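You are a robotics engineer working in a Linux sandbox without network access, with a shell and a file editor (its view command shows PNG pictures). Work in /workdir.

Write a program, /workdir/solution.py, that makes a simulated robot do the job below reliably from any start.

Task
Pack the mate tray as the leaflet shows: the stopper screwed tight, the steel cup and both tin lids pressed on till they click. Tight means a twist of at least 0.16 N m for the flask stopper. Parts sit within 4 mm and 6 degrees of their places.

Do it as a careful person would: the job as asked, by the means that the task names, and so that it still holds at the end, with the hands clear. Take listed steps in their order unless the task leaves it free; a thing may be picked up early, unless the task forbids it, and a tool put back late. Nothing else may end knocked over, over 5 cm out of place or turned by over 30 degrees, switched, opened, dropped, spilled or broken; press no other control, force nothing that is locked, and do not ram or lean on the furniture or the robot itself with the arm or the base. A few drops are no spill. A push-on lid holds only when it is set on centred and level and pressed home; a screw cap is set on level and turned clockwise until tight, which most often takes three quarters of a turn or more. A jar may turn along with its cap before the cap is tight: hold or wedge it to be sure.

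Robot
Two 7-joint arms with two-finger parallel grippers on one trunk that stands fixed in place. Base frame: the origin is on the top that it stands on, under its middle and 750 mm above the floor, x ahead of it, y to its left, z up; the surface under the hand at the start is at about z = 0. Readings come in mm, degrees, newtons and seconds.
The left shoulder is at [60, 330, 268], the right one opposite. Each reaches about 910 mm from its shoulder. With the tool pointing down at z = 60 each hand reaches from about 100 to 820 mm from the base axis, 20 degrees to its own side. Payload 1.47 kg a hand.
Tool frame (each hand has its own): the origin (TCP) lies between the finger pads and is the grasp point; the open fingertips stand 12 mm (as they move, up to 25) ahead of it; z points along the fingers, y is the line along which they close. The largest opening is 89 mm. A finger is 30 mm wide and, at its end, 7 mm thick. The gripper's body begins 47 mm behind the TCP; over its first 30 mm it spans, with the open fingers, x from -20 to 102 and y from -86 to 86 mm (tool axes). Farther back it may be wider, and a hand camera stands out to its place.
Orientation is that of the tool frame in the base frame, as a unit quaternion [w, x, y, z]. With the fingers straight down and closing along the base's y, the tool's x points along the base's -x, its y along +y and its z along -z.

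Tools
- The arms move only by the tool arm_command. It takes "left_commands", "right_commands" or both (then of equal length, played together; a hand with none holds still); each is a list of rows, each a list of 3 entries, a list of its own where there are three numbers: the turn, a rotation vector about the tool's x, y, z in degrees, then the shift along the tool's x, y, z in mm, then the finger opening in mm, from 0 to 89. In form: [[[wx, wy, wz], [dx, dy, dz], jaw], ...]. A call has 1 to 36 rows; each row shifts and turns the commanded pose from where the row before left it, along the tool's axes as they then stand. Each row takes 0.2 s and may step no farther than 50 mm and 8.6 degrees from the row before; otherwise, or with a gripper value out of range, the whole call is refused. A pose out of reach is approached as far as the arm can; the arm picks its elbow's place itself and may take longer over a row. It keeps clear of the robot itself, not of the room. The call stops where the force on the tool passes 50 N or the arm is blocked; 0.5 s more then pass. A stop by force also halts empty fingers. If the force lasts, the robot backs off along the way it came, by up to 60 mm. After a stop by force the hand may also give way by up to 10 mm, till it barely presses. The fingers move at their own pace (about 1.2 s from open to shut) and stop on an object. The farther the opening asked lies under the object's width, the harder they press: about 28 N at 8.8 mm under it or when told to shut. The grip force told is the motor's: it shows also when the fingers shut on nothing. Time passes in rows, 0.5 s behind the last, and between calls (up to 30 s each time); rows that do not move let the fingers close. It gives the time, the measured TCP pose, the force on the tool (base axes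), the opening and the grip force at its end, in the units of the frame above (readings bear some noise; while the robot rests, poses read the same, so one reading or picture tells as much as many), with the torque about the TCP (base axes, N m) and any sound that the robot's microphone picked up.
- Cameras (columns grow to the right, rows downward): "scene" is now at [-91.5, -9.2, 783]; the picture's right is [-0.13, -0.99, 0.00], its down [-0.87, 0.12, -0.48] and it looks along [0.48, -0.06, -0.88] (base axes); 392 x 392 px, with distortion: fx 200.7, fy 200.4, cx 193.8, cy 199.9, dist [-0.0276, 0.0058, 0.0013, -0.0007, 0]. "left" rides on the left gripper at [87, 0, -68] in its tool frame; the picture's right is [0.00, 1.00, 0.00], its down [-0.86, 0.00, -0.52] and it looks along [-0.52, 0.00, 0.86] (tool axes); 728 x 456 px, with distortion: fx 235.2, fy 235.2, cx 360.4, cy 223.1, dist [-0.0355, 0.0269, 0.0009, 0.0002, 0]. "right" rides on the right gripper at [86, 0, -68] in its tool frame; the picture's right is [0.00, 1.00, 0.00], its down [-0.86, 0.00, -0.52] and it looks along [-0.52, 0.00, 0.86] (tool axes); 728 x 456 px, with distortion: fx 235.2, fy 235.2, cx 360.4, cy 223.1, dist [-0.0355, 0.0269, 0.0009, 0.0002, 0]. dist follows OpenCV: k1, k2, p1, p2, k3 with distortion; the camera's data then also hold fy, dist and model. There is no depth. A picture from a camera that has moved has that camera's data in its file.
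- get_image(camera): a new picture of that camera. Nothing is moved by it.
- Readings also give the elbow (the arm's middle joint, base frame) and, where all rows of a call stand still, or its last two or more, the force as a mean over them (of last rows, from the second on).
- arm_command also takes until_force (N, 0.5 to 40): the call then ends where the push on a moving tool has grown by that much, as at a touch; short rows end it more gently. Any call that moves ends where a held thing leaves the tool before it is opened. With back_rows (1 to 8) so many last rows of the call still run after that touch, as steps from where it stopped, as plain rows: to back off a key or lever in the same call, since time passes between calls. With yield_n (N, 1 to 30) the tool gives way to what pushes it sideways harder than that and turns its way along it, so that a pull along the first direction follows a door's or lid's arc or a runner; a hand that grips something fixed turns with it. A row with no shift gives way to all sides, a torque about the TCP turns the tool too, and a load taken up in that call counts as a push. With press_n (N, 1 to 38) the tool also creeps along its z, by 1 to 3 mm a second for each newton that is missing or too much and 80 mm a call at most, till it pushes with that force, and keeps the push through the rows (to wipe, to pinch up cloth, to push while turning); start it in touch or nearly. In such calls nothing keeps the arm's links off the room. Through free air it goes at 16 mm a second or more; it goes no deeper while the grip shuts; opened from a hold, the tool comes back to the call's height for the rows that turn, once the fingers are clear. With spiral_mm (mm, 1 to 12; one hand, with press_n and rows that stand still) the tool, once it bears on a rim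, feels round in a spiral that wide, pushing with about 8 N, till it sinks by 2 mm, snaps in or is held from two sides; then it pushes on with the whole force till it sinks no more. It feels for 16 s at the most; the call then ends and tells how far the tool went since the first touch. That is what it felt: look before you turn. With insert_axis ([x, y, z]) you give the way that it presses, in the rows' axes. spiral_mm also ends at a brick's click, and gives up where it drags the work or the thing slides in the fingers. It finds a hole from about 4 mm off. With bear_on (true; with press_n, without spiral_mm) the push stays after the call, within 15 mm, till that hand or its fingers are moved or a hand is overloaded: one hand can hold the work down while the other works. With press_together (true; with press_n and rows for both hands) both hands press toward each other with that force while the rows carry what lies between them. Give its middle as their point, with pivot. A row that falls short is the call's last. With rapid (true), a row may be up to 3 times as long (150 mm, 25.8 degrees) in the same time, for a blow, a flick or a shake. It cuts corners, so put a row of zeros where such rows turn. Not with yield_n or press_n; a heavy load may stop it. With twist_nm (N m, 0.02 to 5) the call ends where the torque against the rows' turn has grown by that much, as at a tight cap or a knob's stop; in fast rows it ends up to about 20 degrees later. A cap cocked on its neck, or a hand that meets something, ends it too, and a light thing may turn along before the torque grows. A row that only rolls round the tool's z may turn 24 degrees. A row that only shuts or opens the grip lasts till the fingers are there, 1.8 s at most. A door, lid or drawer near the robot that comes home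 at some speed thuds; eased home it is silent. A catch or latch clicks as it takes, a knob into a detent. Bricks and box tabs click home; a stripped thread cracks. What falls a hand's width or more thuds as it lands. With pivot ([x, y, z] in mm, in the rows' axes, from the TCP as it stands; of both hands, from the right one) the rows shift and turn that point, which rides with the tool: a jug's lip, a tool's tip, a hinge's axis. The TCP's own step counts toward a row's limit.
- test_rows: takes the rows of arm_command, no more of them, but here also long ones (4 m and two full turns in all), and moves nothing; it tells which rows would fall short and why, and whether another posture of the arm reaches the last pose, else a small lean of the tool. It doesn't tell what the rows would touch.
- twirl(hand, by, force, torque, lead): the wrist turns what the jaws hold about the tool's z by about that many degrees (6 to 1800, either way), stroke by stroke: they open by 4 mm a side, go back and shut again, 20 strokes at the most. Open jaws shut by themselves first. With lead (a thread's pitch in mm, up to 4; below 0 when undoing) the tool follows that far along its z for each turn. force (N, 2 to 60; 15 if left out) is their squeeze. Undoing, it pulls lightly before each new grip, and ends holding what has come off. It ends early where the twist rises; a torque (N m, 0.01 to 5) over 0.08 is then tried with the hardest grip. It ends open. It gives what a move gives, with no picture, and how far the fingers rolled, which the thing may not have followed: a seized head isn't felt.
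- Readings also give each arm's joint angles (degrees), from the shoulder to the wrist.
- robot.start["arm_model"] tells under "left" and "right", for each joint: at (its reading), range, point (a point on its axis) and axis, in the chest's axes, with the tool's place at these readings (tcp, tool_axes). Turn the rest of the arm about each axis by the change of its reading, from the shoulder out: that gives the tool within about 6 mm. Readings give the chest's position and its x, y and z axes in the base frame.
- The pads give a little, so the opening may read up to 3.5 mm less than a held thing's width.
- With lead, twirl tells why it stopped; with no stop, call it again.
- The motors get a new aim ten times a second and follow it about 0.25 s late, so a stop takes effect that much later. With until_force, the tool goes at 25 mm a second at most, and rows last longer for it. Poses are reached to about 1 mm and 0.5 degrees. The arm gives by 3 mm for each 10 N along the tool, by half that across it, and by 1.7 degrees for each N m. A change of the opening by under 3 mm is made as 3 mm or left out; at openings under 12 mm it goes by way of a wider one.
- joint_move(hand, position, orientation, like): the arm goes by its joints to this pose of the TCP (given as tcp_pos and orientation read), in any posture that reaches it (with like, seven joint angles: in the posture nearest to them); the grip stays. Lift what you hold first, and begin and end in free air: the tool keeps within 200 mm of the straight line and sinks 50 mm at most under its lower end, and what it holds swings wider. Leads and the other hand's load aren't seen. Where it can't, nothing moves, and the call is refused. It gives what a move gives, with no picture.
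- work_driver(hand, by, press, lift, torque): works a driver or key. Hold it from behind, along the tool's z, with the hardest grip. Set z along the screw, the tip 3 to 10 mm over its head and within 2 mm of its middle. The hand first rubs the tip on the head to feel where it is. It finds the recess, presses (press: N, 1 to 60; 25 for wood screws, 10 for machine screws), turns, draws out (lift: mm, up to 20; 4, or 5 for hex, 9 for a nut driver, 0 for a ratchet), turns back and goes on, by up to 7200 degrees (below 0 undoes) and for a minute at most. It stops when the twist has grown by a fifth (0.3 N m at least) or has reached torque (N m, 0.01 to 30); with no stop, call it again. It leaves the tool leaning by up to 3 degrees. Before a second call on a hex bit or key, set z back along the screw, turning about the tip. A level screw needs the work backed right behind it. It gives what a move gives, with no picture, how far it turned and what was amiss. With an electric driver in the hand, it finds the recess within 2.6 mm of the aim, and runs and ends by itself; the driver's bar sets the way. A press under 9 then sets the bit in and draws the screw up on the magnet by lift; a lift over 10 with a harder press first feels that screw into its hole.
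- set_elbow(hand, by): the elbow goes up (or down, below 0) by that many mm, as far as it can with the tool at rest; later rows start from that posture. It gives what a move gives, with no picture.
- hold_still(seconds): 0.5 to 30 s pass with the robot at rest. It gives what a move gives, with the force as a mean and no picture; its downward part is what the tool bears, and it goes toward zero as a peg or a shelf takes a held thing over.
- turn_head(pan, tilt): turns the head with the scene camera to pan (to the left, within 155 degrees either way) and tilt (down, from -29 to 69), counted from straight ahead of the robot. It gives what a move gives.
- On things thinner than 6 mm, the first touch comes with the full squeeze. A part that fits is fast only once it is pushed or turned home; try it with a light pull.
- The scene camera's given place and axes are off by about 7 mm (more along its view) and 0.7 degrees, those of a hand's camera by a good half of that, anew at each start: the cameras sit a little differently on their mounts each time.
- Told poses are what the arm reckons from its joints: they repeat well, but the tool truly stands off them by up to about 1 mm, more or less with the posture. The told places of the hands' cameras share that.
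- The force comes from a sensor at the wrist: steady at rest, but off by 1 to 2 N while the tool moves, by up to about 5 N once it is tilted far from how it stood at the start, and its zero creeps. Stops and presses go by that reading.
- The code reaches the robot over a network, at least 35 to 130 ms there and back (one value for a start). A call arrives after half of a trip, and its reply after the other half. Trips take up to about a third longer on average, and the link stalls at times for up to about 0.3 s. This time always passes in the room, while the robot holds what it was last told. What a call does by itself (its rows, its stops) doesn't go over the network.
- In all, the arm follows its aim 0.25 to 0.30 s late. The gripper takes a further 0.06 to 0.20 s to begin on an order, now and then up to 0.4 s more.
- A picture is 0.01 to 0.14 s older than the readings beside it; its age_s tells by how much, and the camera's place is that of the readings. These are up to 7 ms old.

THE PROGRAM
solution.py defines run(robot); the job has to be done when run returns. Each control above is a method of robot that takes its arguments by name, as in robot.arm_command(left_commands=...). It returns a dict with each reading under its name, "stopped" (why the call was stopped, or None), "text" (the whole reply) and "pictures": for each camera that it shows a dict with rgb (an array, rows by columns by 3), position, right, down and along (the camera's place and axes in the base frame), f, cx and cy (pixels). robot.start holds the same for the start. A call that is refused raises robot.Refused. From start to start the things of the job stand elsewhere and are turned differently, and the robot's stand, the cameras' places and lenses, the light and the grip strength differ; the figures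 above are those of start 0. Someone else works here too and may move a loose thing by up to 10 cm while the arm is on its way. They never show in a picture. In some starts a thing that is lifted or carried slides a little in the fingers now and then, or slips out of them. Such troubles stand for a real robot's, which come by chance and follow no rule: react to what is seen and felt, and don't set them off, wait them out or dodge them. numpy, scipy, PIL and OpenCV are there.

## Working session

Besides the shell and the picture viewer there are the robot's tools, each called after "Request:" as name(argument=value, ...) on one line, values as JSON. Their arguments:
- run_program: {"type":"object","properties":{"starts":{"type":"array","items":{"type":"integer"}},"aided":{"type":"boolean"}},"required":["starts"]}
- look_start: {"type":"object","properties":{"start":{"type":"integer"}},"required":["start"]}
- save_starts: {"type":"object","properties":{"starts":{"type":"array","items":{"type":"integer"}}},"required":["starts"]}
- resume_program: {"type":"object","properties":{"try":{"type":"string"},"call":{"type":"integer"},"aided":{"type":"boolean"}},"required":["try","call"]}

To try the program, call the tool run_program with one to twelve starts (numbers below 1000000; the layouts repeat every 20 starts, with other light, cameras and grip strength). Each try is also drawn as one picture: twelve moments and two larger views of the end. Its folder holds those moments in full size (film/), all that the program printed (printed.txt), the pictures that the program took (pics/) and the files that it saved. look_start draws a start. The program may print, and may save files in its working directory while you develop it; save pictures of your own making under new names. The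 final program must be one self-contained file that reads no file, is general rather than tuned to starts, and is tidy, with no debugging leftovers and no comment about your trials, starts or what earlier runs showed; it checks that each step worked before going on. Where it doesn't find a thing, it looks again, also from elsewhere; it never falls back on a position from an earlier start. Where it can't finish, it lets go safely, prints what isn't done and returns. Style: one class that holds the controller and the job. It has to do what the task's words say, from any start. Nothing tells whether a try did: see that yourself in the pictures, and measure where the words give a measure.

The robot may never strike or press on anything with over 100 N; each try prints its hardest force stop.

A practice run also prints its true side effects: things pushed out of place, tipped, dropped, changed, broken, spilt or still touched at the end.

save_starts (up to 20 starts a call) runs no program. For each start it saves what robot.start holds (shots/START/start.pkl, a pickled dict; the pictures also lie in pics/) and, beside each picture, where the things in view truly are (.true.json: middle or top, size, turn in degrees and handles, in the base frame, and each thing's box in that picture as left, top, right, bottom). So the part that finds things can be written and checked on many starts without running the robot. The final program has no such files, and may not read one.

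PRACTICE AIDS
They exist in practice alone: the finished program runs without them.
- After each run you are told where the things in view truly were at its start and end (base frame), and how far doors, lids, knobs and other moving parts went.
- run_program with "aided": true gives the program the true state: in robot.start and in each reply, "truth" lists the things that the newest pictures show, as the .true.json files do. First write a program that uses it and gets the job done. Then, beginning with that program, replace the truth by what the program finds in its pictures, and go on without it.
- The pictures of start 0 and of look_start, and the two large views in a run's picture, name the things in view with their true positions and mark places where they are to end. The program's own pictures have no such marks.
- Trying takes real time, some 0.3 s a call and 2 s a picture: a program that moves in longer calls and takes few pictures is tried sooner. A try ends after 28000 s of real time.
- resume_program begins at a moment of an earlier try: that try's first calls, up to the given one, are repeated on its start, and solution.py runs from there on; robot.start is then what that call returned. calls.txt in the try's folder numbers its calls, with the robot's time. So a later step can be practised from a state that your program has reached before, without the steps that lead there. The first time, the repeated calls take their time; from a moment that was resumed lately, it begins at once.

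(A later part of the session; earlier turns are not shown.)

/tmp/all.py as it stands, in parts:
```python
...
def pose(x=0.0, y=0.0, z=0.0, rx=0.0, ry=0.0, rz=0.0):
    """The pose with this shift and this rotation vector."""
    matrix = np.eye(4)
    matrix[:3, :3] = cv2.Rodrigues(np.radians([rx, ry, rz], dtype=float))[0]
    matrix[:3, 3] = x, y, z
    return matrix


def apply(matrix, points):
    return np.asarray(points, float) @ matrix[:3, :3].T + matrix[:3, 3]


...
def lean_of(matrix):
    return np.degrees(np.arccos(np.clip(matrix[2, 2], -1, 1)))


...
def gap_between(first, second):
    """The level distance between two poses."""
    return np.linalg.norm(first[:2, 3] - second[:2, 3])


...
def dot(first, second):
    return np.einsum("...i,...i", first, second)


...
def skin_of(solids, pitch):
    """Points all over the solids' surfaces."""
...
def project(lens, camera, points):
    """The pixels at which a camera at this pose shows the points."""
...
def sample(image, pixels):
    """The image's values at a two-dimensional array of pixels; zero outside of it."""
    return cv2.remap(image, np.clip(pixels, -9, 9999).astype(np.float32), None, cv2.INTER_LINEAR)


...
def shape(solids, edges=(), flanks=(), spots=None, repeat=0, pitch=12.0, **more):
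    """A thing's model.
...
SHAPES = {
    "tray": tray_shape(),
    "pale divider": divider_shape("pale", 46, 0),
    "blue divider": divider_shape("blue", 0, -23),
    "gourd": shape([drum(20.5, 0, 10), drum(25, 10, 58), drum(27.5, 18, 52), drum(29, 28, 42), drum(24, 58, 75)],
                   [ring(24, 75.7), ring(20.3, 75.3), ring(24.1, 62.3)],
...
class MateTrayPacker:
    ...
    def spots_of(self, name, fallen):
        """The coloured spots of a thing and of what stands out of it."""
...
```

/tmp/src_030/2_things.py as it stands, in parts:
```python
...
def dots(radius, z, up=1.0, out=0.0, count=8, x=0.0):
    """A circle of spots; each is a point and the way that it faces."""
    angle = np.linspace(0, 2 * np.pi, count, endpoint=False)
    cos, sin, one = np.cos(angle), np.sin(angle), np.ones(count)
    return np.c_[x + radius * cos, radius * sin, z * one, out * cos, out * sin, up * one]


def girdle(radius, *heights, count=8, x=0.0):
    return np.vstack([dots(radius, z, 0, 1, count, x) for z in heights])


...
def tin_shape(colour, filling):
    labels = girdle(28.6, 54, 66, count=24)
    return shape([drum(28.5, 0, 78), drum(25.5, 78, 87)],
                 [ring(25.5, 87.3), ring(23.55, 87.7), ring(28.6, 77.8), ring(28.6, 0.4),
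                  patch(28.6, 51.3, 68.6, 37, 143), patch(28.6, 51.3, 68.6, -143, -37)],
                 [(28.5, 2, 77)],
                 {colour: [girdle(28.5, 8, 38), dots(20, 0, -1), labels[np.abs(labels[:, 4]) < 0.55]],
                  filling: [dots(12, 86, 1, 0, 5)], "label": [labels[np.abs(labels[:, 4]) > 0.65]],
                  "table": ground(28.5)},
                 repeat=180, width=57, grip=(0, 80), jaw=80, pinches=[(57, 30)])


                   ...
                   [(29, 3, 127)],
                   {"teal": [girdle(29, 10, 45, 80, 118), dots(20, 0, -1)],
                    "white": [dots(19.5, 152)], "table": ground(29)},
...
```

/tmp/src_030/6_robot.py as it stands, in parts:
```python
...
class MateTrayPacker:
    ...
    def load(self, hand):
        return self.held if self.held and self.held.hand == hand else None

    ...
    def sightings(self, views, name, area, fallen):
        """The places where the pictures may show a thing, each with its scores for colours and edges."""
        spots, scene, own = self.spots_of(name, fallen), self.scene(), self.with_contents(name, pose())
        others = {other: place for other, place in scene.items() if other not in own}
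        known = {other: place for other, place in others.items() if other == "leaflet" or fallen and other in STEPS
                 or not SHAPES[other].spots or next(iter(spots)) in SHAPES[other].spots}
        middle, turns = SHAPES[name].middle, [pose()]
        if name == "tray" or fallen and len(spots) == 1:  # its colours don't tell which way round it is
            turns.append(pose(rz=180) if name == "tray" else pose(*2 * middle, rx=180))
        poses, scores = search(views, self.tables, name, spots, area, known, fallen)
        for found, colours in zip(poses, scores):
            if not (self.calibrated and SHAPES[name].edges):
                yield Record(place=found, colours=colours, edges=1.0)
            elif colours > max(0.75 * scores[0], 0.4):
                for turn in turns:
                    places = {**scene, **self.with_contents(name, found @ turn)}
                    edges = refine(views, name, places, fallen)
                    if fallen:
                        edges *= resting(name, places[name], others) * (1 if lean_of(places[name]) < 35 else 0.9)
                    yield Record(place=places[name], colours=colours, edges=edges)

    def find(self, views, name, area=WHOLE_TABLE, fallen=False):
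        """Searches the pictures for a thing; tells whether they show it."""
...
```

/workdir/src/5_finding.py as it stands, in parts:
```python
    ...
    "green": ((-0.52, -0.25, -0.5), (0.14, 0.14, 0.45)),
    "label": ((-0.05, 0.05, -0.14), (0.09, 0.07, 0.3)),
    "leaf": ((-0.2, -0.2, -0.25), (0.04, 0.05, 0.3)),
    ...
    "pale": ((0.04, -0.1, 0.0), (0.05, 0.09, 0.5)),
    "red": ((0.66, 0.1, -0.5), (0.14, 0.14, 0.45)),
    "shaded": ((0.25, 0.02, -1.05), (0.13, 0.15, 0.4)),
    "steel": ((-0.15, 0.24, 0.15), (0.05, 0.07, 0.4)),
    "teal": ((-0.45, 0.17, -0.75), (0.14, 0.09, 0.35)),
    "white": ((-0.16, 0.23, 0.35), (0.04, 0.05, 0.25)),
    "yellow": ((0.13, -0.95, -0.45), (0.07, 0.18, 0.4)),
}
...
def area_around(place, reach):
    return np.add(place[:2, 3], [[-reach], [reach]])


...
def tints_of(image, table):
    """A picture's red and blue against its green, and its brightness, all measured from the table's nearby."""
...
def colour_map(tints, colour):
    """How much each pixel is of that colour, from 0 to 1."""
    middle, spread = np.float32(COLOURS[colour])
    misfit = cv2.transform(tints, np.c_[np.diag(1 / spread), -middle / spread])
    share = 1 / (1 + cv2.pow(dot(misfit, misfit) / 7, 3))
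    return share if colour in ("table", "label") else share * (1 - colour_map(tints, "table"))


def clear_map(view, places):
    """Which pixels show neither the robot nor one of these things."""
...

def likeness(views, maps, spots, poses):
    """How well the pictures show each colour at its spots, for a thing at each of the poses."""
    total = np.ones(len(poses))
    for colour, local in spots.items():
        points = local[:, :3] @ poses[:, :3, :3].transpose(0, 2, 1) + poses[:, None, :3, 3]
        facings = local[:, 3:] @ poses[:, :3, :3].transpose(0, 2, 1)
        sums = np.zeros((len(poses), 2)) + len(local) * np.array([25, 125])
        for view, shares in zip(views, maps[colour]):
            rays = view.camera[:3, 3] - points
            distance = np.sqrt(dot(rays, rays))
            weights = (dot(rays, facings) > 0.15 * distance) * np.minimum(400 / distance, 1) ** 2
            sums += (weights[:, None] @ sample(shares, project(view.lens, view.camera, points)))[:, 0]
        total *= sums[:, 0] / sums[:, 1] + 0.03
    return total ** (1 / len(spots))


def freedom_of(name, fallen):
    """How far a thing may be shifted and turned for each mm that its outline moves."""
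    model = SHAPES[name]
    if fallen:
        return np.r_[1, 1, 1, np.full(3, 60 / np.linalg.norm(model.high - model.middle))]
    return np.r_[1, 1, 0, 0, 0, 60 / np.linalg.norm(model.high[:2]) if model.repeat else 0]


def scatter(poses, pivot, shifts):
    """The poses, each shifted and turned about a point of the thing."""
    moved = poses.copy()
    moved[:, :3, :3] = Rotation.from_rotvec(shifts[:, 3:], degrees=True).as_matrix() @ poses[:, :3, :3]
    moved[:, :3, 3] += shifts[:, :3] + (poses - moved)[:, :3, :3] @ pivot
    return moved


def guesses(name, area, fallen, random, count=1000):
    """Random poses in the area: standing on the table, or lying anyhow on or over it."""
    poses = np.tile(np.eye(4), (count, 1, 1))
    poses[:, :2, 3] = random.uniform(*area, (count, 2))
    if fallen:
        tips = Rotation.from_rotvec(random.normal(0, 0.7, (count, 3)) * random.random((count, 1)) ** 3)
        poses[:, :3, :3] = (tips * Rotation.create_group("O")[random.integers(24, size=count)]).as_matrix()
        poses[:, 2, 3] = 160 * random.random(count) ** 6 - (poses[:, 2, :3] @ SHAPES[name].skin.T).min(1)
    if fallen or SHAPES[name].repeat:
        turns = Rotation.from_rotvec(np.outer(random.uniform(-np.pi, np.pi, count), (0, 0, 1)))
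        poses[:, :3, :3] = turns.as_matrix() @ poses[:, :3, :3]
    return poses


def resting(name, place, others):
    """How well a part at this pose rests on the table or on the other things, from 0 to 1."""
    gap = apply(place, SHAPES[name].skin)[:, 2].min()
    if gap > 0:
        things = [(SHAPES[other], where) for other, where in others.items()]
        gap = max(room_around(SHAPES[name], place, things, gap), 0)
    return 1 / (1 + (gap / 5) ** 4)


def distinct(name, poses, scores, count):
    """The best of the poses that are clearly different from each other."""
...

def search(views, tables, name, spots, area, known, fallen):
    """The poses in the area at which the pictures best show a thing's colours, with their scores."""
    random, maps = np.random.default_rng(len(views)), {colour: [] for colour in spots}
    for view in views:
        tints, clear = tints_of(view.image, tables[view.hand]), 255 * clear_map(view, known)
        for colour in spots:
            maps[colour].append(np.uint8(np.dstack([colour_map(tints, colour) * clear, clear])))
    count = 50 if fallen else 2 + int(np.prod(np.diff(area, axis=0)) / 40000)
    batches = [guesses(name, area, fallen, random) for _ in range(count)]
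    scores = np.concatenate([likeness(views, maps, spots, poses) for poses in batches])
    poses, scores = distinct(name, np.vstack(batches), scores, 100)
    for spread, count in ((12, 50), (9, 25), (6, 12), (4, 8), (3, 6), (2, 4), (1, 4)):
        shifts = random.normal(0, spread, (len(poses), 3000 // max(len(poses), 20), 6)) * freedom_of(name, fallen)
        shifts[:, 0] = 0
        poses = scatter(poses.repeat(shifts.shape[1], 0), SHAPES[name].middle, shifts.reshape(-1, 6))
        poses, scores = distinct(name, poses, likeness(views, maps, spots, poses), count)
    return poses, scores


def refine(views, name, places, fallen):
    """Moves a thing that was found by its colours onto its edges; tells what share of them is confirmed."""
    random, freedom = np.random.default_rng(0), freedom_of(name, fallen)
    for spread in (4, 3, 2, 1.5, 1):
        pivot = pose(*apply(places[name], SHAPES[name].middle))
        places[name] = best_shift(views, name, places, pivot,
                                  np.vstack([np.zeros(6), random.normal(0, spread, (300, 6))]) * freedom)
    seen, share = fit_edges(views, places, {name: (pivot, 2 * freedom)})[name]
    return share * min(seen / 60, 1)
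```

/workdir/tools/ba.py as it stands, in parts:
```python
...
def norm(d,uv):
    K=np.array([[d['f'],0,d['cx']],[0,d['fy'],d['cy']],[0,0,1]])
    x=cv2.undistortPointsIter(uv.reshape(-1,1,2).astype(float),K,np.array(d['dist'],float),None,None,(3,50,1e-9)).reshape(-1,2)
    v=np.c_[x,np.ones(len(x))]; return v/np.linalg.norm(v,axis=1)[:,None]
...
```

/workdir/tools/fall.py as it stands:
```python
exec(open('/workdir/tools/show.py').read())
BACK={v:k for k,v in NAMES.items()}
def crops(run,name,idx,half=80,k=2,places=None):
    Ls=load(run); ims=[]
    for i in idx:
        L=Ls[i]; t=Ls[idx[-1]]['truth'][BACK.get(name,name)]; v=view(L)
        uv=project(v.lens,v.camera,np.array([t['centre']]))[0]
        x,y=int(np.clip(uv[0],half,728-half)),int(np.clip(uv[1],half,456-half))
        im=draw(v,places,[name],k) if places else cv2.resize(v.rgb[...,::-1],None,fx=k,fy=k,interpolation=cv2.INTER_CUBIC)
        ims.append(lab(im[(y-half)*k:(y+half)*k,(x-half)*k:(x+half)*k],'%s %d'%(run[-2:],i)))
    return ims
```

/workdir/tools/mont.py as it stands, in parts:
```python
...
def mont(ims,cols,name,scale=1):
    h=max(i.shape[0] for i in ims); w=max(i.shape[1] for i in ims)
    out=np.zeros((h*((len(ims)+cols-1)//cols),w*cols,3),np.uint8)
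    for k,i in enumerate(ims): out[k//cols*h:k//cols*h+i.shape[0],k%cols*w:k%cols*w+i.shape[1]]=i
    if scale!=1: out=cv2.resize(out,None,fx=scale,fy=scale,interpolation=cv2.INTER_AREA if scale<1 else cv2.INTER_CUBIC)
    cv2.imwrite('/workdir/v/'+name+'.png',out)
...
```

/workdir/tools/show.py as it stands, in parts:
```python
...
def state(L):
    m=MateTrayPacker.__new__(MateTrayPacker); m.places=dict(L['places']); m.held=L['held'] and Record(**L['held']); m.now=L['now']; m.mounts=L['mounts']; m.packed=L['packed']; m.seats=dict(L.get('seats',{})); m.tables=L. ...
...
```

View /workdir/v/a.png

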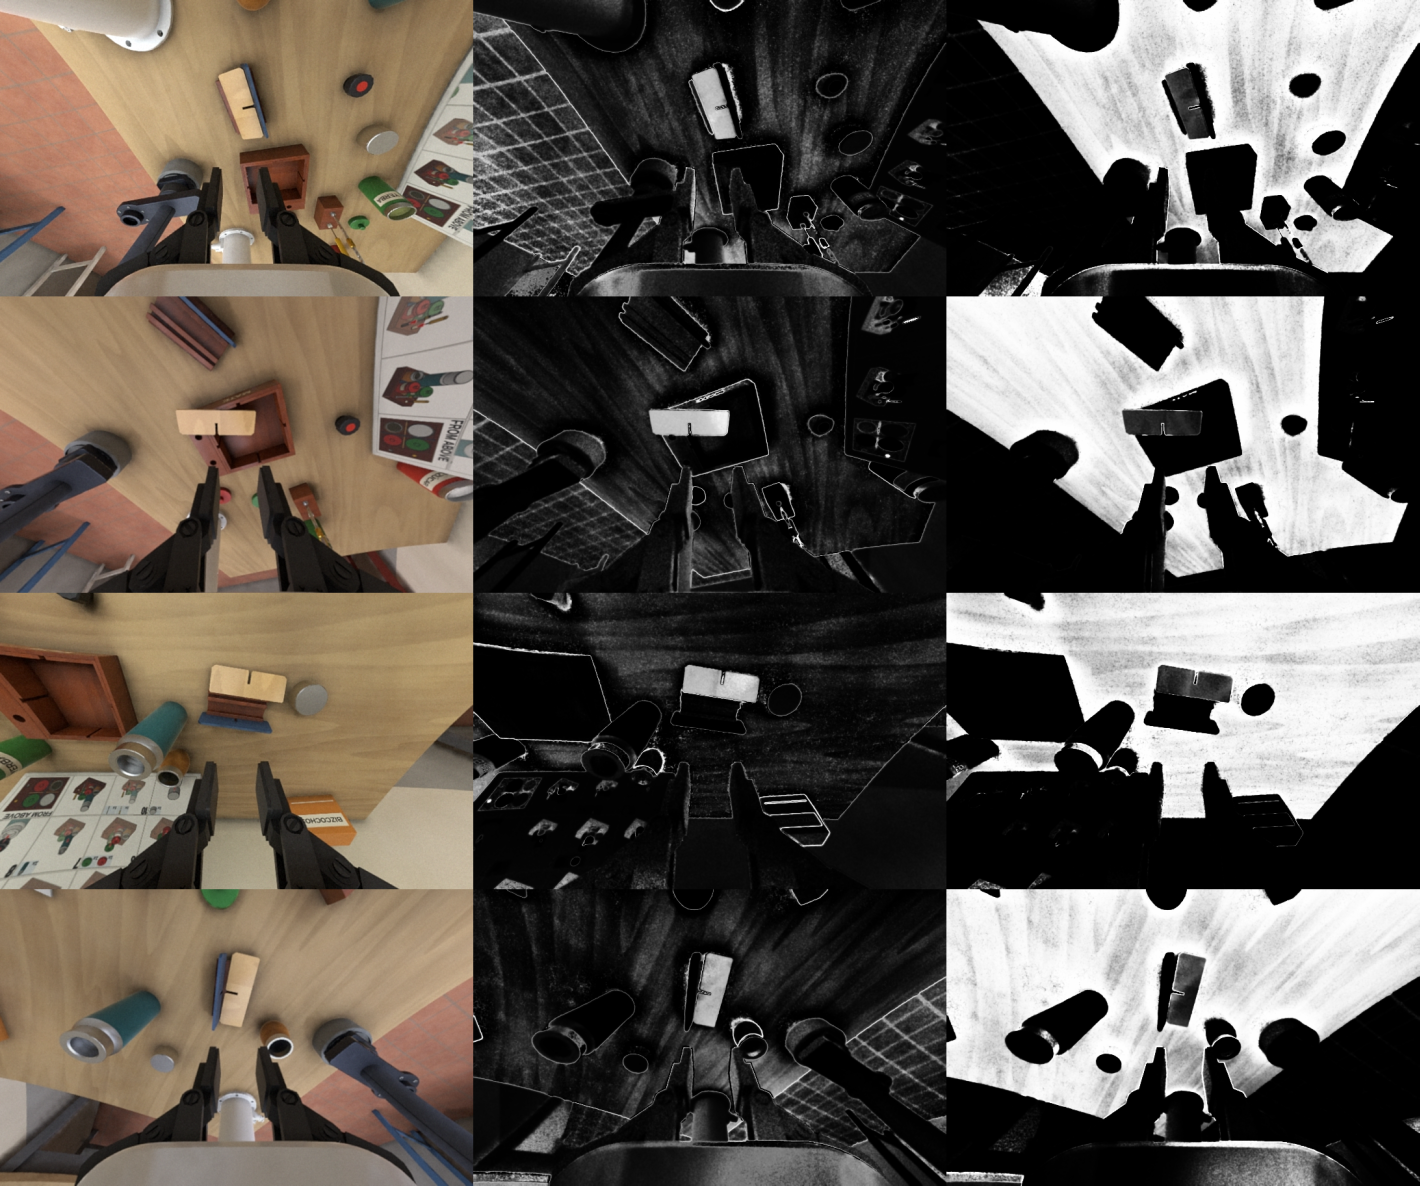

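```bash
cd /workdir; python - <<'E'
def sub(f,a,b,c=1):
    s=open(f).read(); assert s.count(a)>=1,(f,a); open(f,'w').write(s.replace(a,b) if c==0 else s.replace(a,b,c))
F='src/5_finding.py'; R='src/6_robot.py'
sub(F,'''        poses[:, 2, 3] = 160 * random.random(count) ** 6 - (poses[:, 2, :3] @ SHAPES[name].skin.T).min(1)
''','')
sub(F,'"""Random poses in the area: standing on the table, or lying anyhow on or over it."""','"""Random poses in the area: upright, or anyhow but mostly flat on some side."""')
sub(F,'''def resting(''','''def height_map(places):
    """The tops of the things, at 2 mm a pixel; rows run along y."""
    heights = np.zeros((1000, 1000), np.float32)
    outlines = [apply(place, skin_of([solid], 12)) for name, place in places.items() if SHAPES[name].spots
                for solid in SHAPES[name].solids]
    for points in sorted(outlines, key=lambda each: each[:, 2].max()):
        cv2.fillConvexPoly(heights, cv2.convexHull(np.int32(points[:, :2] / 2 + 500.5)), float(points[:, 2].max()))
    return cv2.erode(heights, None)


def drop(name, poses, heights):
    """Lowers a part at each of the poses till it touches something; tells how likely it is to stay like that."""
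    model = SHAPES[name]
    points = model.skin @ poses[:, :3, :3].transpose(0, 2, 1) + poses[:, None, :3, 3]
    poses[:, 2, 3] += (sample(heights, points[..., :2] / 2 + 500) - points[..., 2]).max(1)
    return np.exp(((model.high - model.middle).min() - points[..., 2].ptp(1) / 2) / 150)


def resting('''.replace('points[..., 2].ptp(1)','np.ptp(points[..., 2], axis=1)'))
sub(F,'''            weights = (dot(rays, facings) > 0.15 * distance) * np.minimum(400 / distance, 1) ** 2''','''            weights = np.clip(1.5 * dot(rays, facings) / distance, 0, 1.5) * np.minimum(400 / distance, 1) ** 2''')
s=open(F).read(); i=s.index('def search('); j=s.index('def refine(')
s=s[:i]+'''def search(views, tables, name, spots, area, known, heights=None):
    """The poses in the area at which the pictures best show a thing's colours, with their scores.

    With a map of heights, the thing may have fallen on them anyhow.
    """
    def rate(poses):
        return (drop(name, poses, heights) if fallen else 1) * likeness(views, maps, spots, poses)

    random, maps, fallen = np.random.default_rng(len(views)), {colour: [] for colour in spots}, heights is not None
    for view in views:
        tints, clear = tints_of(view.image, tables[view.hand]), 255 * clear_map(view, known)
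        for colour in spots:
            maps[colour].append(np.uint8(np.dstack([colour_map(tints, colour) * clear, clear])))
    count = (2 + int(np.prod(np.diff(area, axis=0)) / 40000)) * (5 if fallen else 1)
    batches = [guesses(name, area, fallen, random) for _ in range(count)]
    scores = np.concatenate([rate(poses) for poses in batches])
    poses, scores = distinct(name, np.vstack(batches), scores, 100)
    for spread, count in ((12, 50), (9, 25), (6, 12), (4, 8), (3, 6), (2, 4), (1, 4)):
        shifts = random.normal(0, spread, (len(poses), 3000 // max(len(poses), 20), 6)) * freedom_of(name, fallen)
        shifts[:, 0] = 0
        poses = scatter(poses.repeat(shifts.shape[1], 0), SHAPES[name].middle, shifts.reshape(-1, 6))
        poses, scores = distinct(name, poses, rate(poses), count + 4 * fallen)
    return poses, scores


'''+s[j:]
open(F,'w').write(s)
sub(R,'search(views, self.tables, name, spots, area, known, fallen)','search(views, self.tables, name, spots, area, known, height_map(others) if fallen else None)')
E
cat > tools/mkfall.py <<'E'
# collects (views, state, truth) of close looks at fallen parts into runs/fall.pkl
exec(open('/workdir/tools/fall.py').read())
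import re,os
D=pickle.load(open('runs/fall.pkl','rb')) if os.path.exists('runs/fall.pkl') else {}
for r in sorted(sum((glob.glob('/workdir/runs/%s*'%p) for p in sys.argv[1:]),[])):
    run=r.split('/')[-1]; Ls=load(run); done=set()
    for n,i in re.findall(r'find ([a-z ]+) fallen look (\d+)',open(r+'/log.txt').read()):
        i=int(i); t=Ls[i]['truth'].get(BACK.get(n,n)); three=Ls[i-2:i+1]
        if not t or len({L['hand'] for L in three})>1 or max(gap_between(L['tool'],three[0]['tool']) for L in three)>170: continue
        key=n,tuple(np.round(np.array(t['centre'])/8)),round(t['tilt']/10)
        if key in done or np.linalg.norm(three[0]['tool'][:2,3]-t['centre'][:2])>230: continue
        done.add(key); D['%s/%d'%(run[:3]+run[9:],i)+n[0]]=dict(name=n,looks=three,truth=t)
pickle.dump(D,open('runs/fall.pkl','wb')); print(len(D))
E
cat > tools/t_fall.py <<'E'
exec(open('/workdir/tools/fall.py').read())
D=pickle.load(open('runs/fall.pkl','rb')); part=int(sys.argv[1]); pat=sys.argv[2:]; ok=n=0
class T(MateTrayPacker):
    def sightings(s,*a):
        r=list(super().sightings(*a)); s.log+=r; return r
for k,(key,d) in enumerate(D.items()):
    if part>=0 and k%2!=part or pat and not any(p in key or p in d['name'] for p in pat): continue
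    name,t=d['name'],d['truth']; L=d['looks'][-1]; m=state(L); m.__class__=T; m.log=[]; m.held=None; m.places.pop(name,None); m.seats.pop(name,None); V=[view(x) for x in d['looks']]; t0=time.time()
    r=m.find(V,name,area_around(d['looks'][0]['tool'],230),True)
    mid=SHAPES[name].middle
    err=lambda P:(np.linalg.norm(apply(P,mid)-t['centre']),abs(lean_of(P)-t['tilt']))
    good=lambda P:err(P)[0]<4.5 and err(P)[1]<8
    c=sorted(m.log,key=lambda e:-e.colours*e.edges); g=r and good(m.places[name]); ok+=g; n+=1
    f=lambda e:'c%.2f e%.2f d%.0f t%.0f'%(e.colours,e.edges,*err(e.place))
    bad=[e for e in c if not good(e.place)]; gd=[e for e in c if good(e.place)]
    if not g or pat or gd and bad and bad[0].colours*bad[0].edges>.8*gd[0].colours*gd[0].edges: print('ok ' if g else 'BAD' if r else 'NONE',key,name,'z%d tilt %d'%(t['centre'][2],t['tilt']),'%.0fs'%(time.time()-t0),'| true:',f(gd[0]) if gd else '-','| false:',f(bad[0]) if bad else '-',flush=True)
print(ok,'of',n)
E
cat > tools/par.sh <<'E'
#!/bin/bash
s=$1; shift; export OMP_NUM_THREADS=1 OPENBLAS_NUM_THREADS=1; python $s 0 "$@" > /tmp/o0 2>&1 & python $s 1 "$@" > /tmp/o1 2>&1; wait; cat /tmp/o0 /tmp/o1
E
chmod +x tools/par.sh; python tools/mkfall.py 029 030; tools/par.sh tools/t_fall.py /
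```

```text
21
ok  02962/48y yerba tin z44 tilt 0 4s | true: c0.60 e0.41 d1 t0 | false: c0.52 e0.25 d6 t1
ok  02964/31b blue divider z29 tilt 0 0s | true: - | false: -
ok  02970/51b blue divider z29 tilt 1 0s | true: - | false: -
ok  03080/22p pale divider z26 tilt 68 3s | true: c0.67 e0.83 d1 t2 | false: c0.65 e0.62 d1 t42
ok  03080/65s sugar tin z44 tilt 0 3s | true: c0.60 e0.55 d1 t0 | false: c0.49 e0.23 d42 t62
ok  03081/22p pale divider z46 tilt 90 3s | true: c0.74 e0.77 d1 t0 | false: c0.64 e0.54 d5 t0
BAD 03081/76s sugar tin z29 tilt 90 3s | true: - | false: c0.50 e0.36 d14 t5
ok  03082/22p pale divider z11 tilt 114 3s | true: c0.74 e0.82 d2 t0 | false: c0.74 e0.63 d2 t48
BAD 03082/218b brush z7 tilt 90 1s | true: - | false: c0.69 e0.48 d6 t8
NONE 03083/160s sugar tin z29 tilt 90 3s | true: - | false: c0.49 e0.24 d48 t87
NONE 03083/192b brush z64 tilt 0 1s | true: c0.41 e0.86 d1 t0 | false: -
7 of 11
ok  02962/73y yerba tin z44 tilt 0 4s | true: c0.59 e0.58 d2 t0 | false: c0.50 e0.24 d20 t38
ok  02968/43s sugar tin z44 tilt 0 3s | true: c0.58 e0.60 d2 t0 | false: c0.48 e0.23 d28 t39
ok  02970/140s straw z7 tilt 90 1s | true: c0.74 e0.42 d3 t2 | false: -
BAD 03080/65f flask z29 tilt 90 2s | true: - | false: c0.48 e0.48 d24 t1
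NONE 03080/77b brush z104 tilt 0 1s | true: c0.43 e0.81 d1 t0 | false: -
ok  03081/70s sugar tin z44 tilt 0 3s | true: c0.56 e0.59 d1 t0 | false: c0.47 e0.25 d21 t39
ok  03081/101s sugar tin z44 tilt 0 4s | true: c0.58 e0.59 d1 t0 | false: c0.48 e0.25 d13 t23
NONE 03082/160s sugar tin z29 tilt 90 3s | true: - | false: c0.55 e0.20 d31 t30
ok  03083/22p pale divider z19 tilt 90 3s | true: c0.68 e0.87 d1 t0 | false: c0.58 e0.50 d8 t1
ok  03083/177s sugar tin z29 tilt 90 4s | true: c0.53 e0.62 d1 t1 | false: c0.53 e0.23 d8 t6
7 of 10
```

```bash
cd /workdir; cat > /tmp/a.py <<'E'
exec(open('/workdir/tools/fall.py').read())
D=pickle.load(open('runs/fall.pkl','rb')); ims=[]
for key,cols in (('03081/76s',('red','white','label')),('03082/160s',('red','white','label')),('03080/65f',('teal','white','steel')),('03082/218b',('yellow','steel','white')),('03083/192b',('yellow','steel','white'))):
    d=D[key]
    for L in d['looks']:
        v=view(L); ti=tints_of(v.image,L['tables'][L['hand']]); uv=project(v.lens,v.camera,np.array([d['truth']['centre']]))[0]; h=75
        x,y=int(np.clip(uv[0],h,728-h)),int(np.clip(uv[1],h,456-h)); c=np.s_[y-h:y+h,x-h:x+h]
        ims+=[lab(v.rgb[c][...,::-1].copy(),key),np.uint8(255*np.dstack([colour_map(ti,k)[c] for k in cols[::-1]]))]
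mont(ims,6,'a',1.6)
E
python /tmp/a.py
```

```text
(no output)
```

View /workdir/v/a.png

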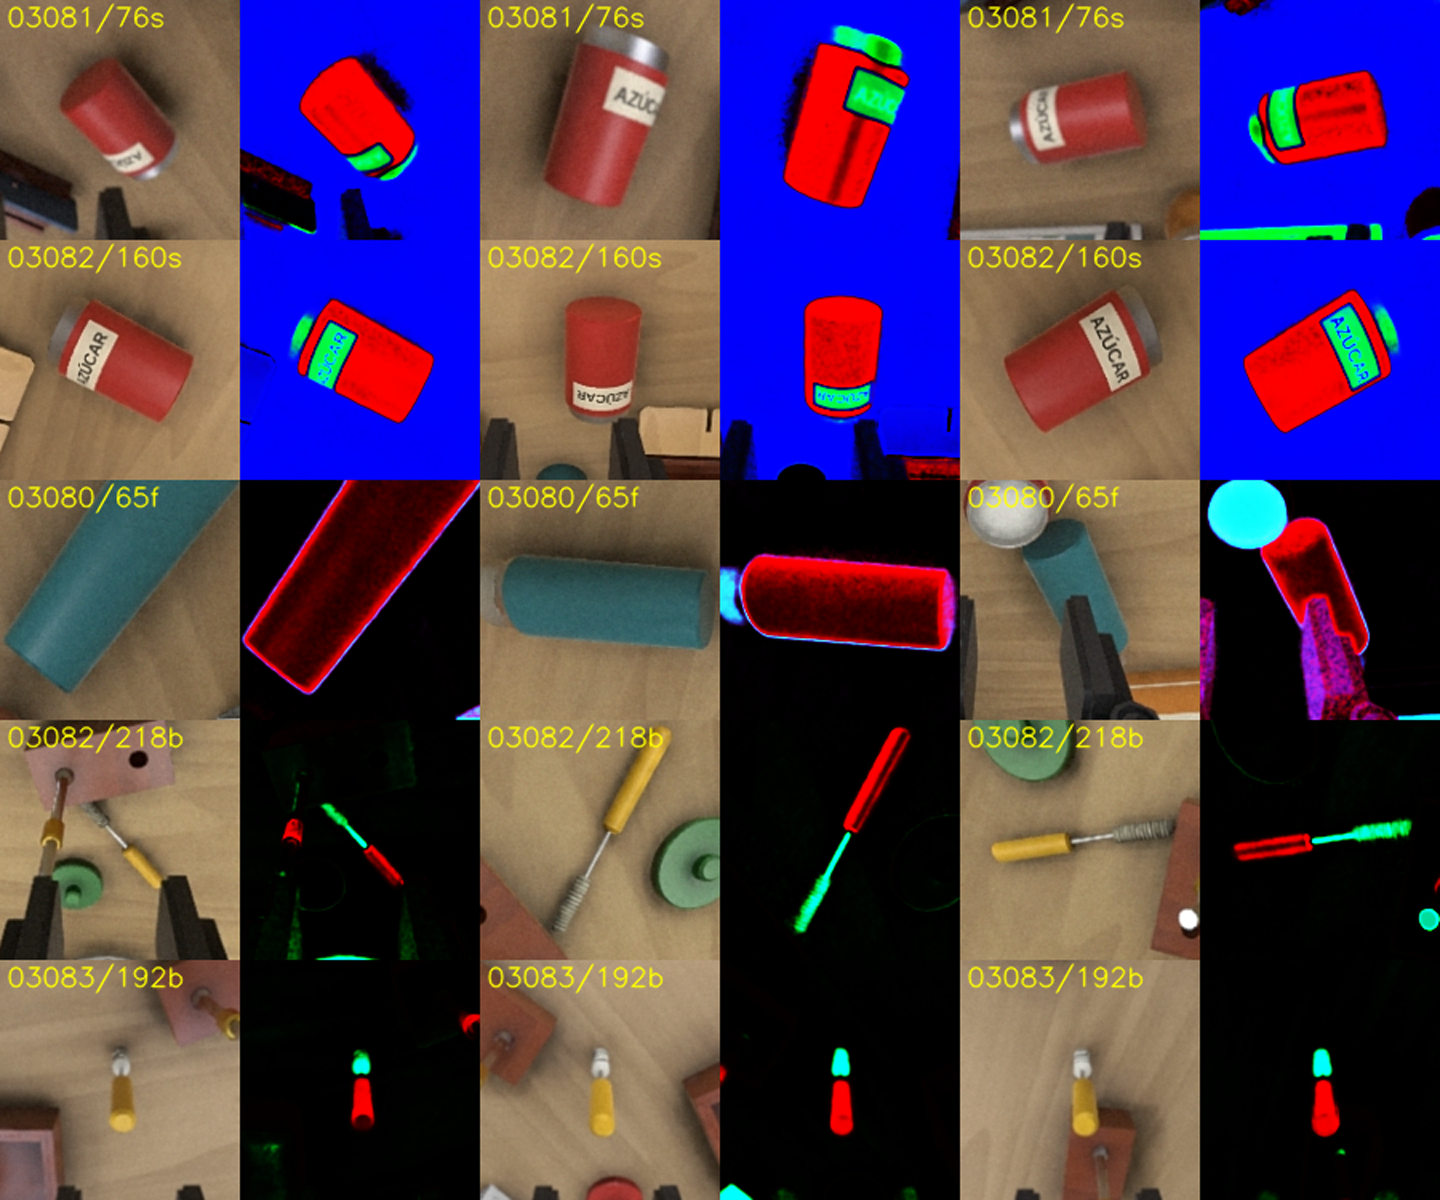

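```bash
cd /workdir; cat > /tmp/a.py <<'E'
exec(open('/workdir/tools/fall.py').read())
D=pickle.load(open('runs/fall.pkl','rb'))
for key,dx in (('03080/65f',0),('03081/76s',0),('03082/218b',-40),('03082/218b',40)):
    d=D[key]; t=d['truth']
    for L in d['looks']:
        v=view(L); ti=tints_of(v.image,L['tables'][L['hand']]); P=apply(pose(*t['centre'],rz=t['yaw']),[(x*.3,dx+x,0) for x in np.linspace(-12,12,9)])
        x=sample(ti,project(v.lens,v.camera,P)[None])[0]; print(key,dx,np.round(np.median(x,0),2),np.round(x.std(0),2))
E
python /tmp/a.py; ls tools; python - <<'E'
import pickle; d=pickle.load(open('/workdir/runs/col.pkl','rb')); print(type(d), list(d)[:30] if isinstance(d,dict) else len(d))
E
```

```text
03080/65f 0 [-0.74  0.34 -0.16] [0.04 0.01 0.04]
03080/65f 0 [-0.73  0.33 -0.31] [0.02 0.01 0.03]
03080/65f 0 [-0.14  0.28 -0.86] [0.21 0.03 0.22]
03081/76s 0 [ 0.84  0.16 -0.3 ] [0.03 0.02 0.05]
03081/76s 0 [ 0.77  0.16 -0.2 ] [0.38 0.02 0.38]
03081/76s 0 [0.64 0.26 0.02] [0.08 0.02 0.06]
03082/218b -40 [-0.11  0.13 -0.22] [0.09 0.03 0.19]
03082/218b -40 [-0.12  0.14 -0.07] [0.02 0.03 0.25]
03082/218b -40 [-0.12  0.16 -0.01] [0.01 0.02 0.15]
03082/218b 40 [ 0.07 -0.59 -0.05] [0.02 0.05 0.14]
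03082/218b 40 [ 0.07 -0.76 -0.07] [0.03 0.17 0.22]
03082/218b 40 [ 0.06 -0.64  0.02] [0.01 0.1  0.09]
__pycache__
ba.py
base.py
build.py
cam.py
colfit.py
colstat.py
dev.py
dev2.py
dims.py
dims2.py
fall.py
lg.sh
meas.py
mkfall.py
mkset.py
mont.py
ms.sh
par.sh
res.sh
show.py
slides.py
t_edges.py
t_fall.py
t_find.py
t_fit.py
t_held.py
t_held2.py
t_held3.py
t_plan.py
truth.py
<class 'dict'> [('orange', 'gourd'), ('black', 'gourd'), ('table', 'gourd'), ('teal', 'flask'), ('white', 'flask'), ('table', 'flask'), ('carton', 'carton'), ('table', 'carton'), ('floor', ''), ('pale', 'pale divider'), ('blue', 'blue divider'), ('black', 'stopper'), ('red', 'stopper'), ('table', 'stopper'), ('steel', 'cup'), ('table', 'cup'), ('shaded', 'stand'), ('table', 'stand'), ('cherry', 'tray'), ('table', 'tray'), ('green', 'yerba tin'), ('leaf', 'yerba tin'), ('label', 'yerba tin'), ('table', 'yerba tin'), ('brass', 'straw'), ('steel', 'straw'), ('yellow', 'brush'), ('red', 'sugar lid'), ('table', 'sugar lid'), ('cherry', 'block')]
```

```bash
cd /workdir; python - <<'E'
def sub(f,a,b,c=1):
    s=open(f).read(); assert s.count(a)>=1,(f,a); open(f,'w').write(s.replace(a,b) if c==0 else s.replace(a,b,c))
F='src/5_finding.py'; R='src/6_robot.py'; T='src/2_things.py'
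sub(F,'"teal": ((-0.45, 0.17, -0.75), (0.14, 0.09, 0.35)),','"teal": ((-0.56, 0.24, -0.5), (0.16, 0.09, 0.4)),')
sub(F,'"red": ((0.66, 0.1, -0.5), (0.14, 0.14, 0.45)),','"red": ((0.7, 0.12, -0.4), (0.14, 0.14, 0.45)),')
sub(F,'"yellow": ((0.13, -0.95, -0.45), (0.07, 0.18, 0.4)),','"yellow": ((0.11, -0.88, -0.3), (0.07, 0.22, 0.4)),')
s=open(F).read(); i=s.index('def likeness('); j=s.index('def freedom_of(')
s=s[:i]+'''def likeness(views, maps, spots, poses):
    """How well the pictures show each colour at its spots, for a thing at each of the poses."""
    shares, counts = [], []
    for colour, local in spots.items():
        points = local[:, :3] @ poses[:, :3, :3].transpose(0, 2, 1) + poses[:, None, :3, 3]
        facings = local[:, 3:] @ poses[:, :3, :3].transpose(0, 2, 1)
        sums = np.zeros((len(poses), 2))
        for view, pixels in zip(views, maps[colour]):
            rays = view.camera[:3, 3] - points
            distance = np.sqrt(dot(rays, rays))
            weights = np.maximum(dot(rays, facings) / distance, 0) * np.minimum(400 / distance, 1) ** 2
            sums += (weights[:, None] @ sample(pixels, project(view.lens, view.camera, points)))[:, 0]
        matching, seen = sums.T / (80 * len(local))
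        shares.append((matching + 0.2) / (seen + 1) + 0.03)
        counts.append(seen / (seen + 1) + 1e-3 if counts else np.ones(len(poses)))
    return np.exp(np.average(np.log(shares), axis=0, weights=counts))


'''+s[j:]
s=s.replace("count + 4 * fallen)\n    return poses, scores","count + 4 * fallen)\n    return poses, likeness(views, maps, spots, poses)")
open(F,'w').write(s)
sub(R,'max(0.75 * scores[0], 0.4)','max(0.75 * scores.max(), 0.4)')
sub(T,'[girdle(28.5, 8, 38), dots(20, 0, -1),','[girdle(28.5, 4, 24, 46, 74), dots(20, 0, -1),')
sub(T,'girdle(29, 10, 45, 80, 118)','girdle(29, 5, 45, 85, 123)')
E
tools/par.sh tools/t_fall.py /
```

```text
ok  02962/48y yerba tin z44 tilt 0 3s | true: c0.60 e0.41 d1 t0 | false: c0.58 e0.28 d5 t1
ok  02964/31b blue divider z29 tilt 0 0s | true: - | false: -
ok  02970/51b blue divider z29 tilt 1 0s | true: - | false: -
ok  03080/22p pale divider z26 tilt 68 3s | true: c0.67 e0.83 d1 t2 | false: c0.65 e0.62 d1 t42
ok  03080/65s sugar tin z44 tilt 0 3s | true: c0.59 e0.54 d1 t0 | false: c0.52 e0.21 d14 t24
ok  03081/22p pale divider z46 tilt 90 3s | true: c0.75 e0.77 d1 t0 | false: c0.67 e0.57 d7 t19
NONE 03081/76s sugar tin z29 tilt 90 3s | true: - | false: c0.60 e0.15 d21 t31
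ok  03082/22p pale divider z11 tilt 114 3s | true: c0.77 e0.82 d2 t0 | false: c0.77 e0.63 d2 t48
ok  03082/218b brush z7 tilt 90 1s | true: c0.73 e0.45 d3 t1 | false: c0.64 e0.48 d6 t8
NONE 03083/160s sugar tin z29 tilt 90 3s | true: c0.55 e0.16 d4 t5 | false: c0.56 e0.16 d26 t6
ok  03083/192b brush z64 tilt 0 1s | true: c0.64 e0.86 d1 t0 | false: -
9 of 11
ok  02962/73y yerba tin z44 tilt 0 3s | true: c0.58 e0.57 d2 t0 | false: c0.57 e0.07 d10 t14
ok  02968/43s sugar tin z44 tilt 0 4s | true: c0.57 e0.61 d2 t0 | false: c0.52 e0.30 d17 t32
ok  02970/140s straw z7 tilt 90 1s | true: c0.74 e0.43 d3 t1 | false: -
ok  03080/65f flask z29 tilt 90 2s | true: c0.71 e0.60 d2 t1 | false: c0.61 e0.38 d19 t2
ok  03080/77b brush z104 tilt 0 1s | true: c0.65 e0.79 d1 t0 | false: -
ok  03081/70s sugar tin z44 tilt 0 4s | true: c0.52 e0.58 d1 t0 | false: c0.48 e0.32 d16 t29
ok  03081/101s sugar tin z44 tilt 0 4s | true: c0.56 e0.59 d1 t0 | false: c0.53 e0.40 d10 t18
NONE 03082/160s sugar tin z29 tilt 90 3s | true: - | false: c0.41 e0.18 d15 t90
ok  03083/22p pale divider z19 tilt 90 3s | true: c0.68 e0.87 d1 t0 | false: c0.59 e0.47 d12 t0
ok  03083/177s sugar tin z29 tilt 90 4s | true: c0.63 e0.61 d1 t0 | false: c0.59 e0.44 d9 t1
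9 of 10
```

```bash
cd /workdir; cat > /tmp/a.py <<'E'
exec(open('/workdir/tools/fall.py').read())
D=pickle.load(open('runs/fall.pkl','rb')); S=search; LK=likeness
def likeness(views,maps,spots,poses):
    global MAPS; MAPS=maps; return LK(views,maps,spots,poses)
def search(*a):
    global RES; RES=S(*a); return RES
ims=[]
for key in ('03081/76s','03082/160s','03083/160s'):
    d=D[key]; name,t=d['name'],d['truth']; L=d['looks'][-1]; m=state(L); m.held=None; m.places.pop(name,None); V=[view(x) for x in d['looks']]
    list(m.sightings(V,name,area_around(d['looks'][0]['tool'],230),True)); sp=m.spots_of(name,True); mid=SHAPES[name].middle
    P=np.array([pose(*t['centre'],rz=t['yaw']+a)@pose(ry=90)@pose(rz=s)@pose(*-mid) for a in (0,90,180,270) for s in range(0,180,10)])
    sc=LK(V,MAPS,sp,P); T=P[sc.argmax()]; one=lambda T:[round(float(LK(V,MAPS,{c:sp[c]},T[None])[0]),2) for c in sp]
    print(key,'true',round(sc.max(),2),one(T),np.round(d['looks'][0]['tool'][:3,3]),t['centre'])
    for p,s in list(zip(*RES))[:5]: print('   ',round(s,2),one(p),np.round(apply(p,mid)-t['centre']),round(lean_of(p)),np.round(p[:3,2]@T[:3,2],2))
E
python /tmp/a.py
```

```text
03081/76s true 0.44 [0.72, 0.23, 0.22] [411. 192. 225.] [428.0, 117.0, 29.0]
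    0.6 [0.52, 0.23, 0.73] [21.  2. -0.] 90 0.83
    0.57 [0.47, 0.23, 0.74] [30.  8. -1.] 90 0.98
    0.57 [0.44, 0.23, 0.79] [26.  0. -1.] 90 0.53
    0.56 [0.43, 0.23, 0.81] [-24.  -8.  -1.] 90 0.46
    0.56 [0.52, 0.23, 0.63] [-20.  29.  -1.] 90 0.87
03082/160s true 0.51 [0.7, 0.23, 0.34] [168. 104. 225.] [224.0, 127.0, 29.0]
    0.6 [0.54, 0.23, 0.7] [-2. 17.  1.] 93 -0.66
    0.59 [0.45, 0.23, 0.85] [-13.  22.  -0.] 90 -0.08
    0.58 [0.46, 0.23, 0.79] [10. 18. -1.] 90 0.66
    0.57 [0.42, 0.23, 0.85] [-30.  24.  -0.] 90 -0.45
    0.57 [0.52, 0.23, 0.65] [-20.  24.  -0.] 90 0.99
03083/160s true 0.46 [0.57, 0.23, 0.27] [220. 132. 225.] [352.0, 260.0, 29.0]
    0.58 [0.53, 0.23, 0.68] [ 5. 25. -0.] 90 -0.85
    0.56 [0.51, 0.23, 0.66] [ 4. 14. 18.] 90 -0.88
    0.56 [0.51, 0.23, 0.65] [14. 16.  0.] 88 -0.6
    0.55 [0.49, 0.23, 0.67] [ 6.  6. 18.] 90 -0.62
    0.54 [0.43, 0.64, 0.67] [ 4. 48. -0.] 89 0.79
```

```bash
cd /workdir; sed -i 's/"label": ((-0.05, 0.05, -0.14), (0.09, 0.07, 0.3)),/"label": ((-0.08, 0.11, 0.1), (0.09, 0.09, 0.4)),/' src/5_finding.py; tools/par.sh tools/t_fall.py ; export OMP_NUM_THREADS=1; (python tools/t_find.py $(seq 20 29) > /tmp/p1 & python tools/t_find.py $(seq 30 39) >/tmp/p2; wait; cat /tmp/p1 /tmp/p2) 2>&1 | cut -c1-220
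```

```text
ok  03082/218b brush z7 tilt 90 1s | true: c0.73 e0.45 d3 t1 | false: c0.64 e0.48 d6 t8
NONE 03083/160s sugar tin z29 tilt 90 3s | true: c0.55 e0.10 d4 t5 | false: c0.52 e0.23 d35 t8
10 of 11
10 of 10
20 48s dm [0.2, 0.1] 
21 49s dm [0.1, 0.1] 
22 47s dm [0.2, 0.1] stand 1/-0 c0.54 e0.63 n0.00
23 46s dm [0.2, 0.1] 
24 48s dm [0.2, 0.1] **carton 7/5 c0.61 e1.00 n0.87
25 47s dm [0.2, 0.2] 
26 45s dm [0.2, 0.2] stand 0/0 c0.54 e0.43 n0.00
27 49s dm [0.2, 0.1] yerba tin 2/-0 c0.60 e0.56 n0.00
28 59s dm [0.1, 0.1] carton 5/-2 c0.58 e1.00 n0.88
29 54s dm [0.1, 0.1] 
30 47s dm [0.1, 0.2] 
31 48s dm [0.2, 0.3] 
32 47s dm [0.1, 0.1] carton 6/-0 c0.59 e1.00 n0.89
33 47s dm [0.3, 0.2] **sugar tin 4/-1 c0.69 e0.53 n0.00 | **sugar lid 3/-0 c0.84 e0.81 n0.00 | **cup 3/0 c0.88 e0.65 n0.00
34 47s dm [0.2, 0.1] carton 2/-3 c0.61 e1.00 n0.91 | **sugar tin 3/1 c0.59 e0.55 n0.00 | gourd 1/-0 c0.67 e0.44 n0.00 | stand 1/-0 c0.61 e0.64 n0.00
35 47s dm [0.1, 0.1] **carton 3/6 c0.49 e1.00 n0.96
36 43s dm [0.3, 0.3] 
37 45s dm [0.3, 0.1] **sugar tin 3/0 c0.79 e0.51 n0.00 | **yerba tin 3/1 c0.82 e0.62 n0.00
38 59s dm [0.1, 0.2] carton 3/0 c0.56 e1.00 n0.95
39 56s dm [0.2, 0.1] carton 9/-3 c0.51 e1.00 n0.91 | stand 1/-0 c0.56 e0.48 n0.00
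```

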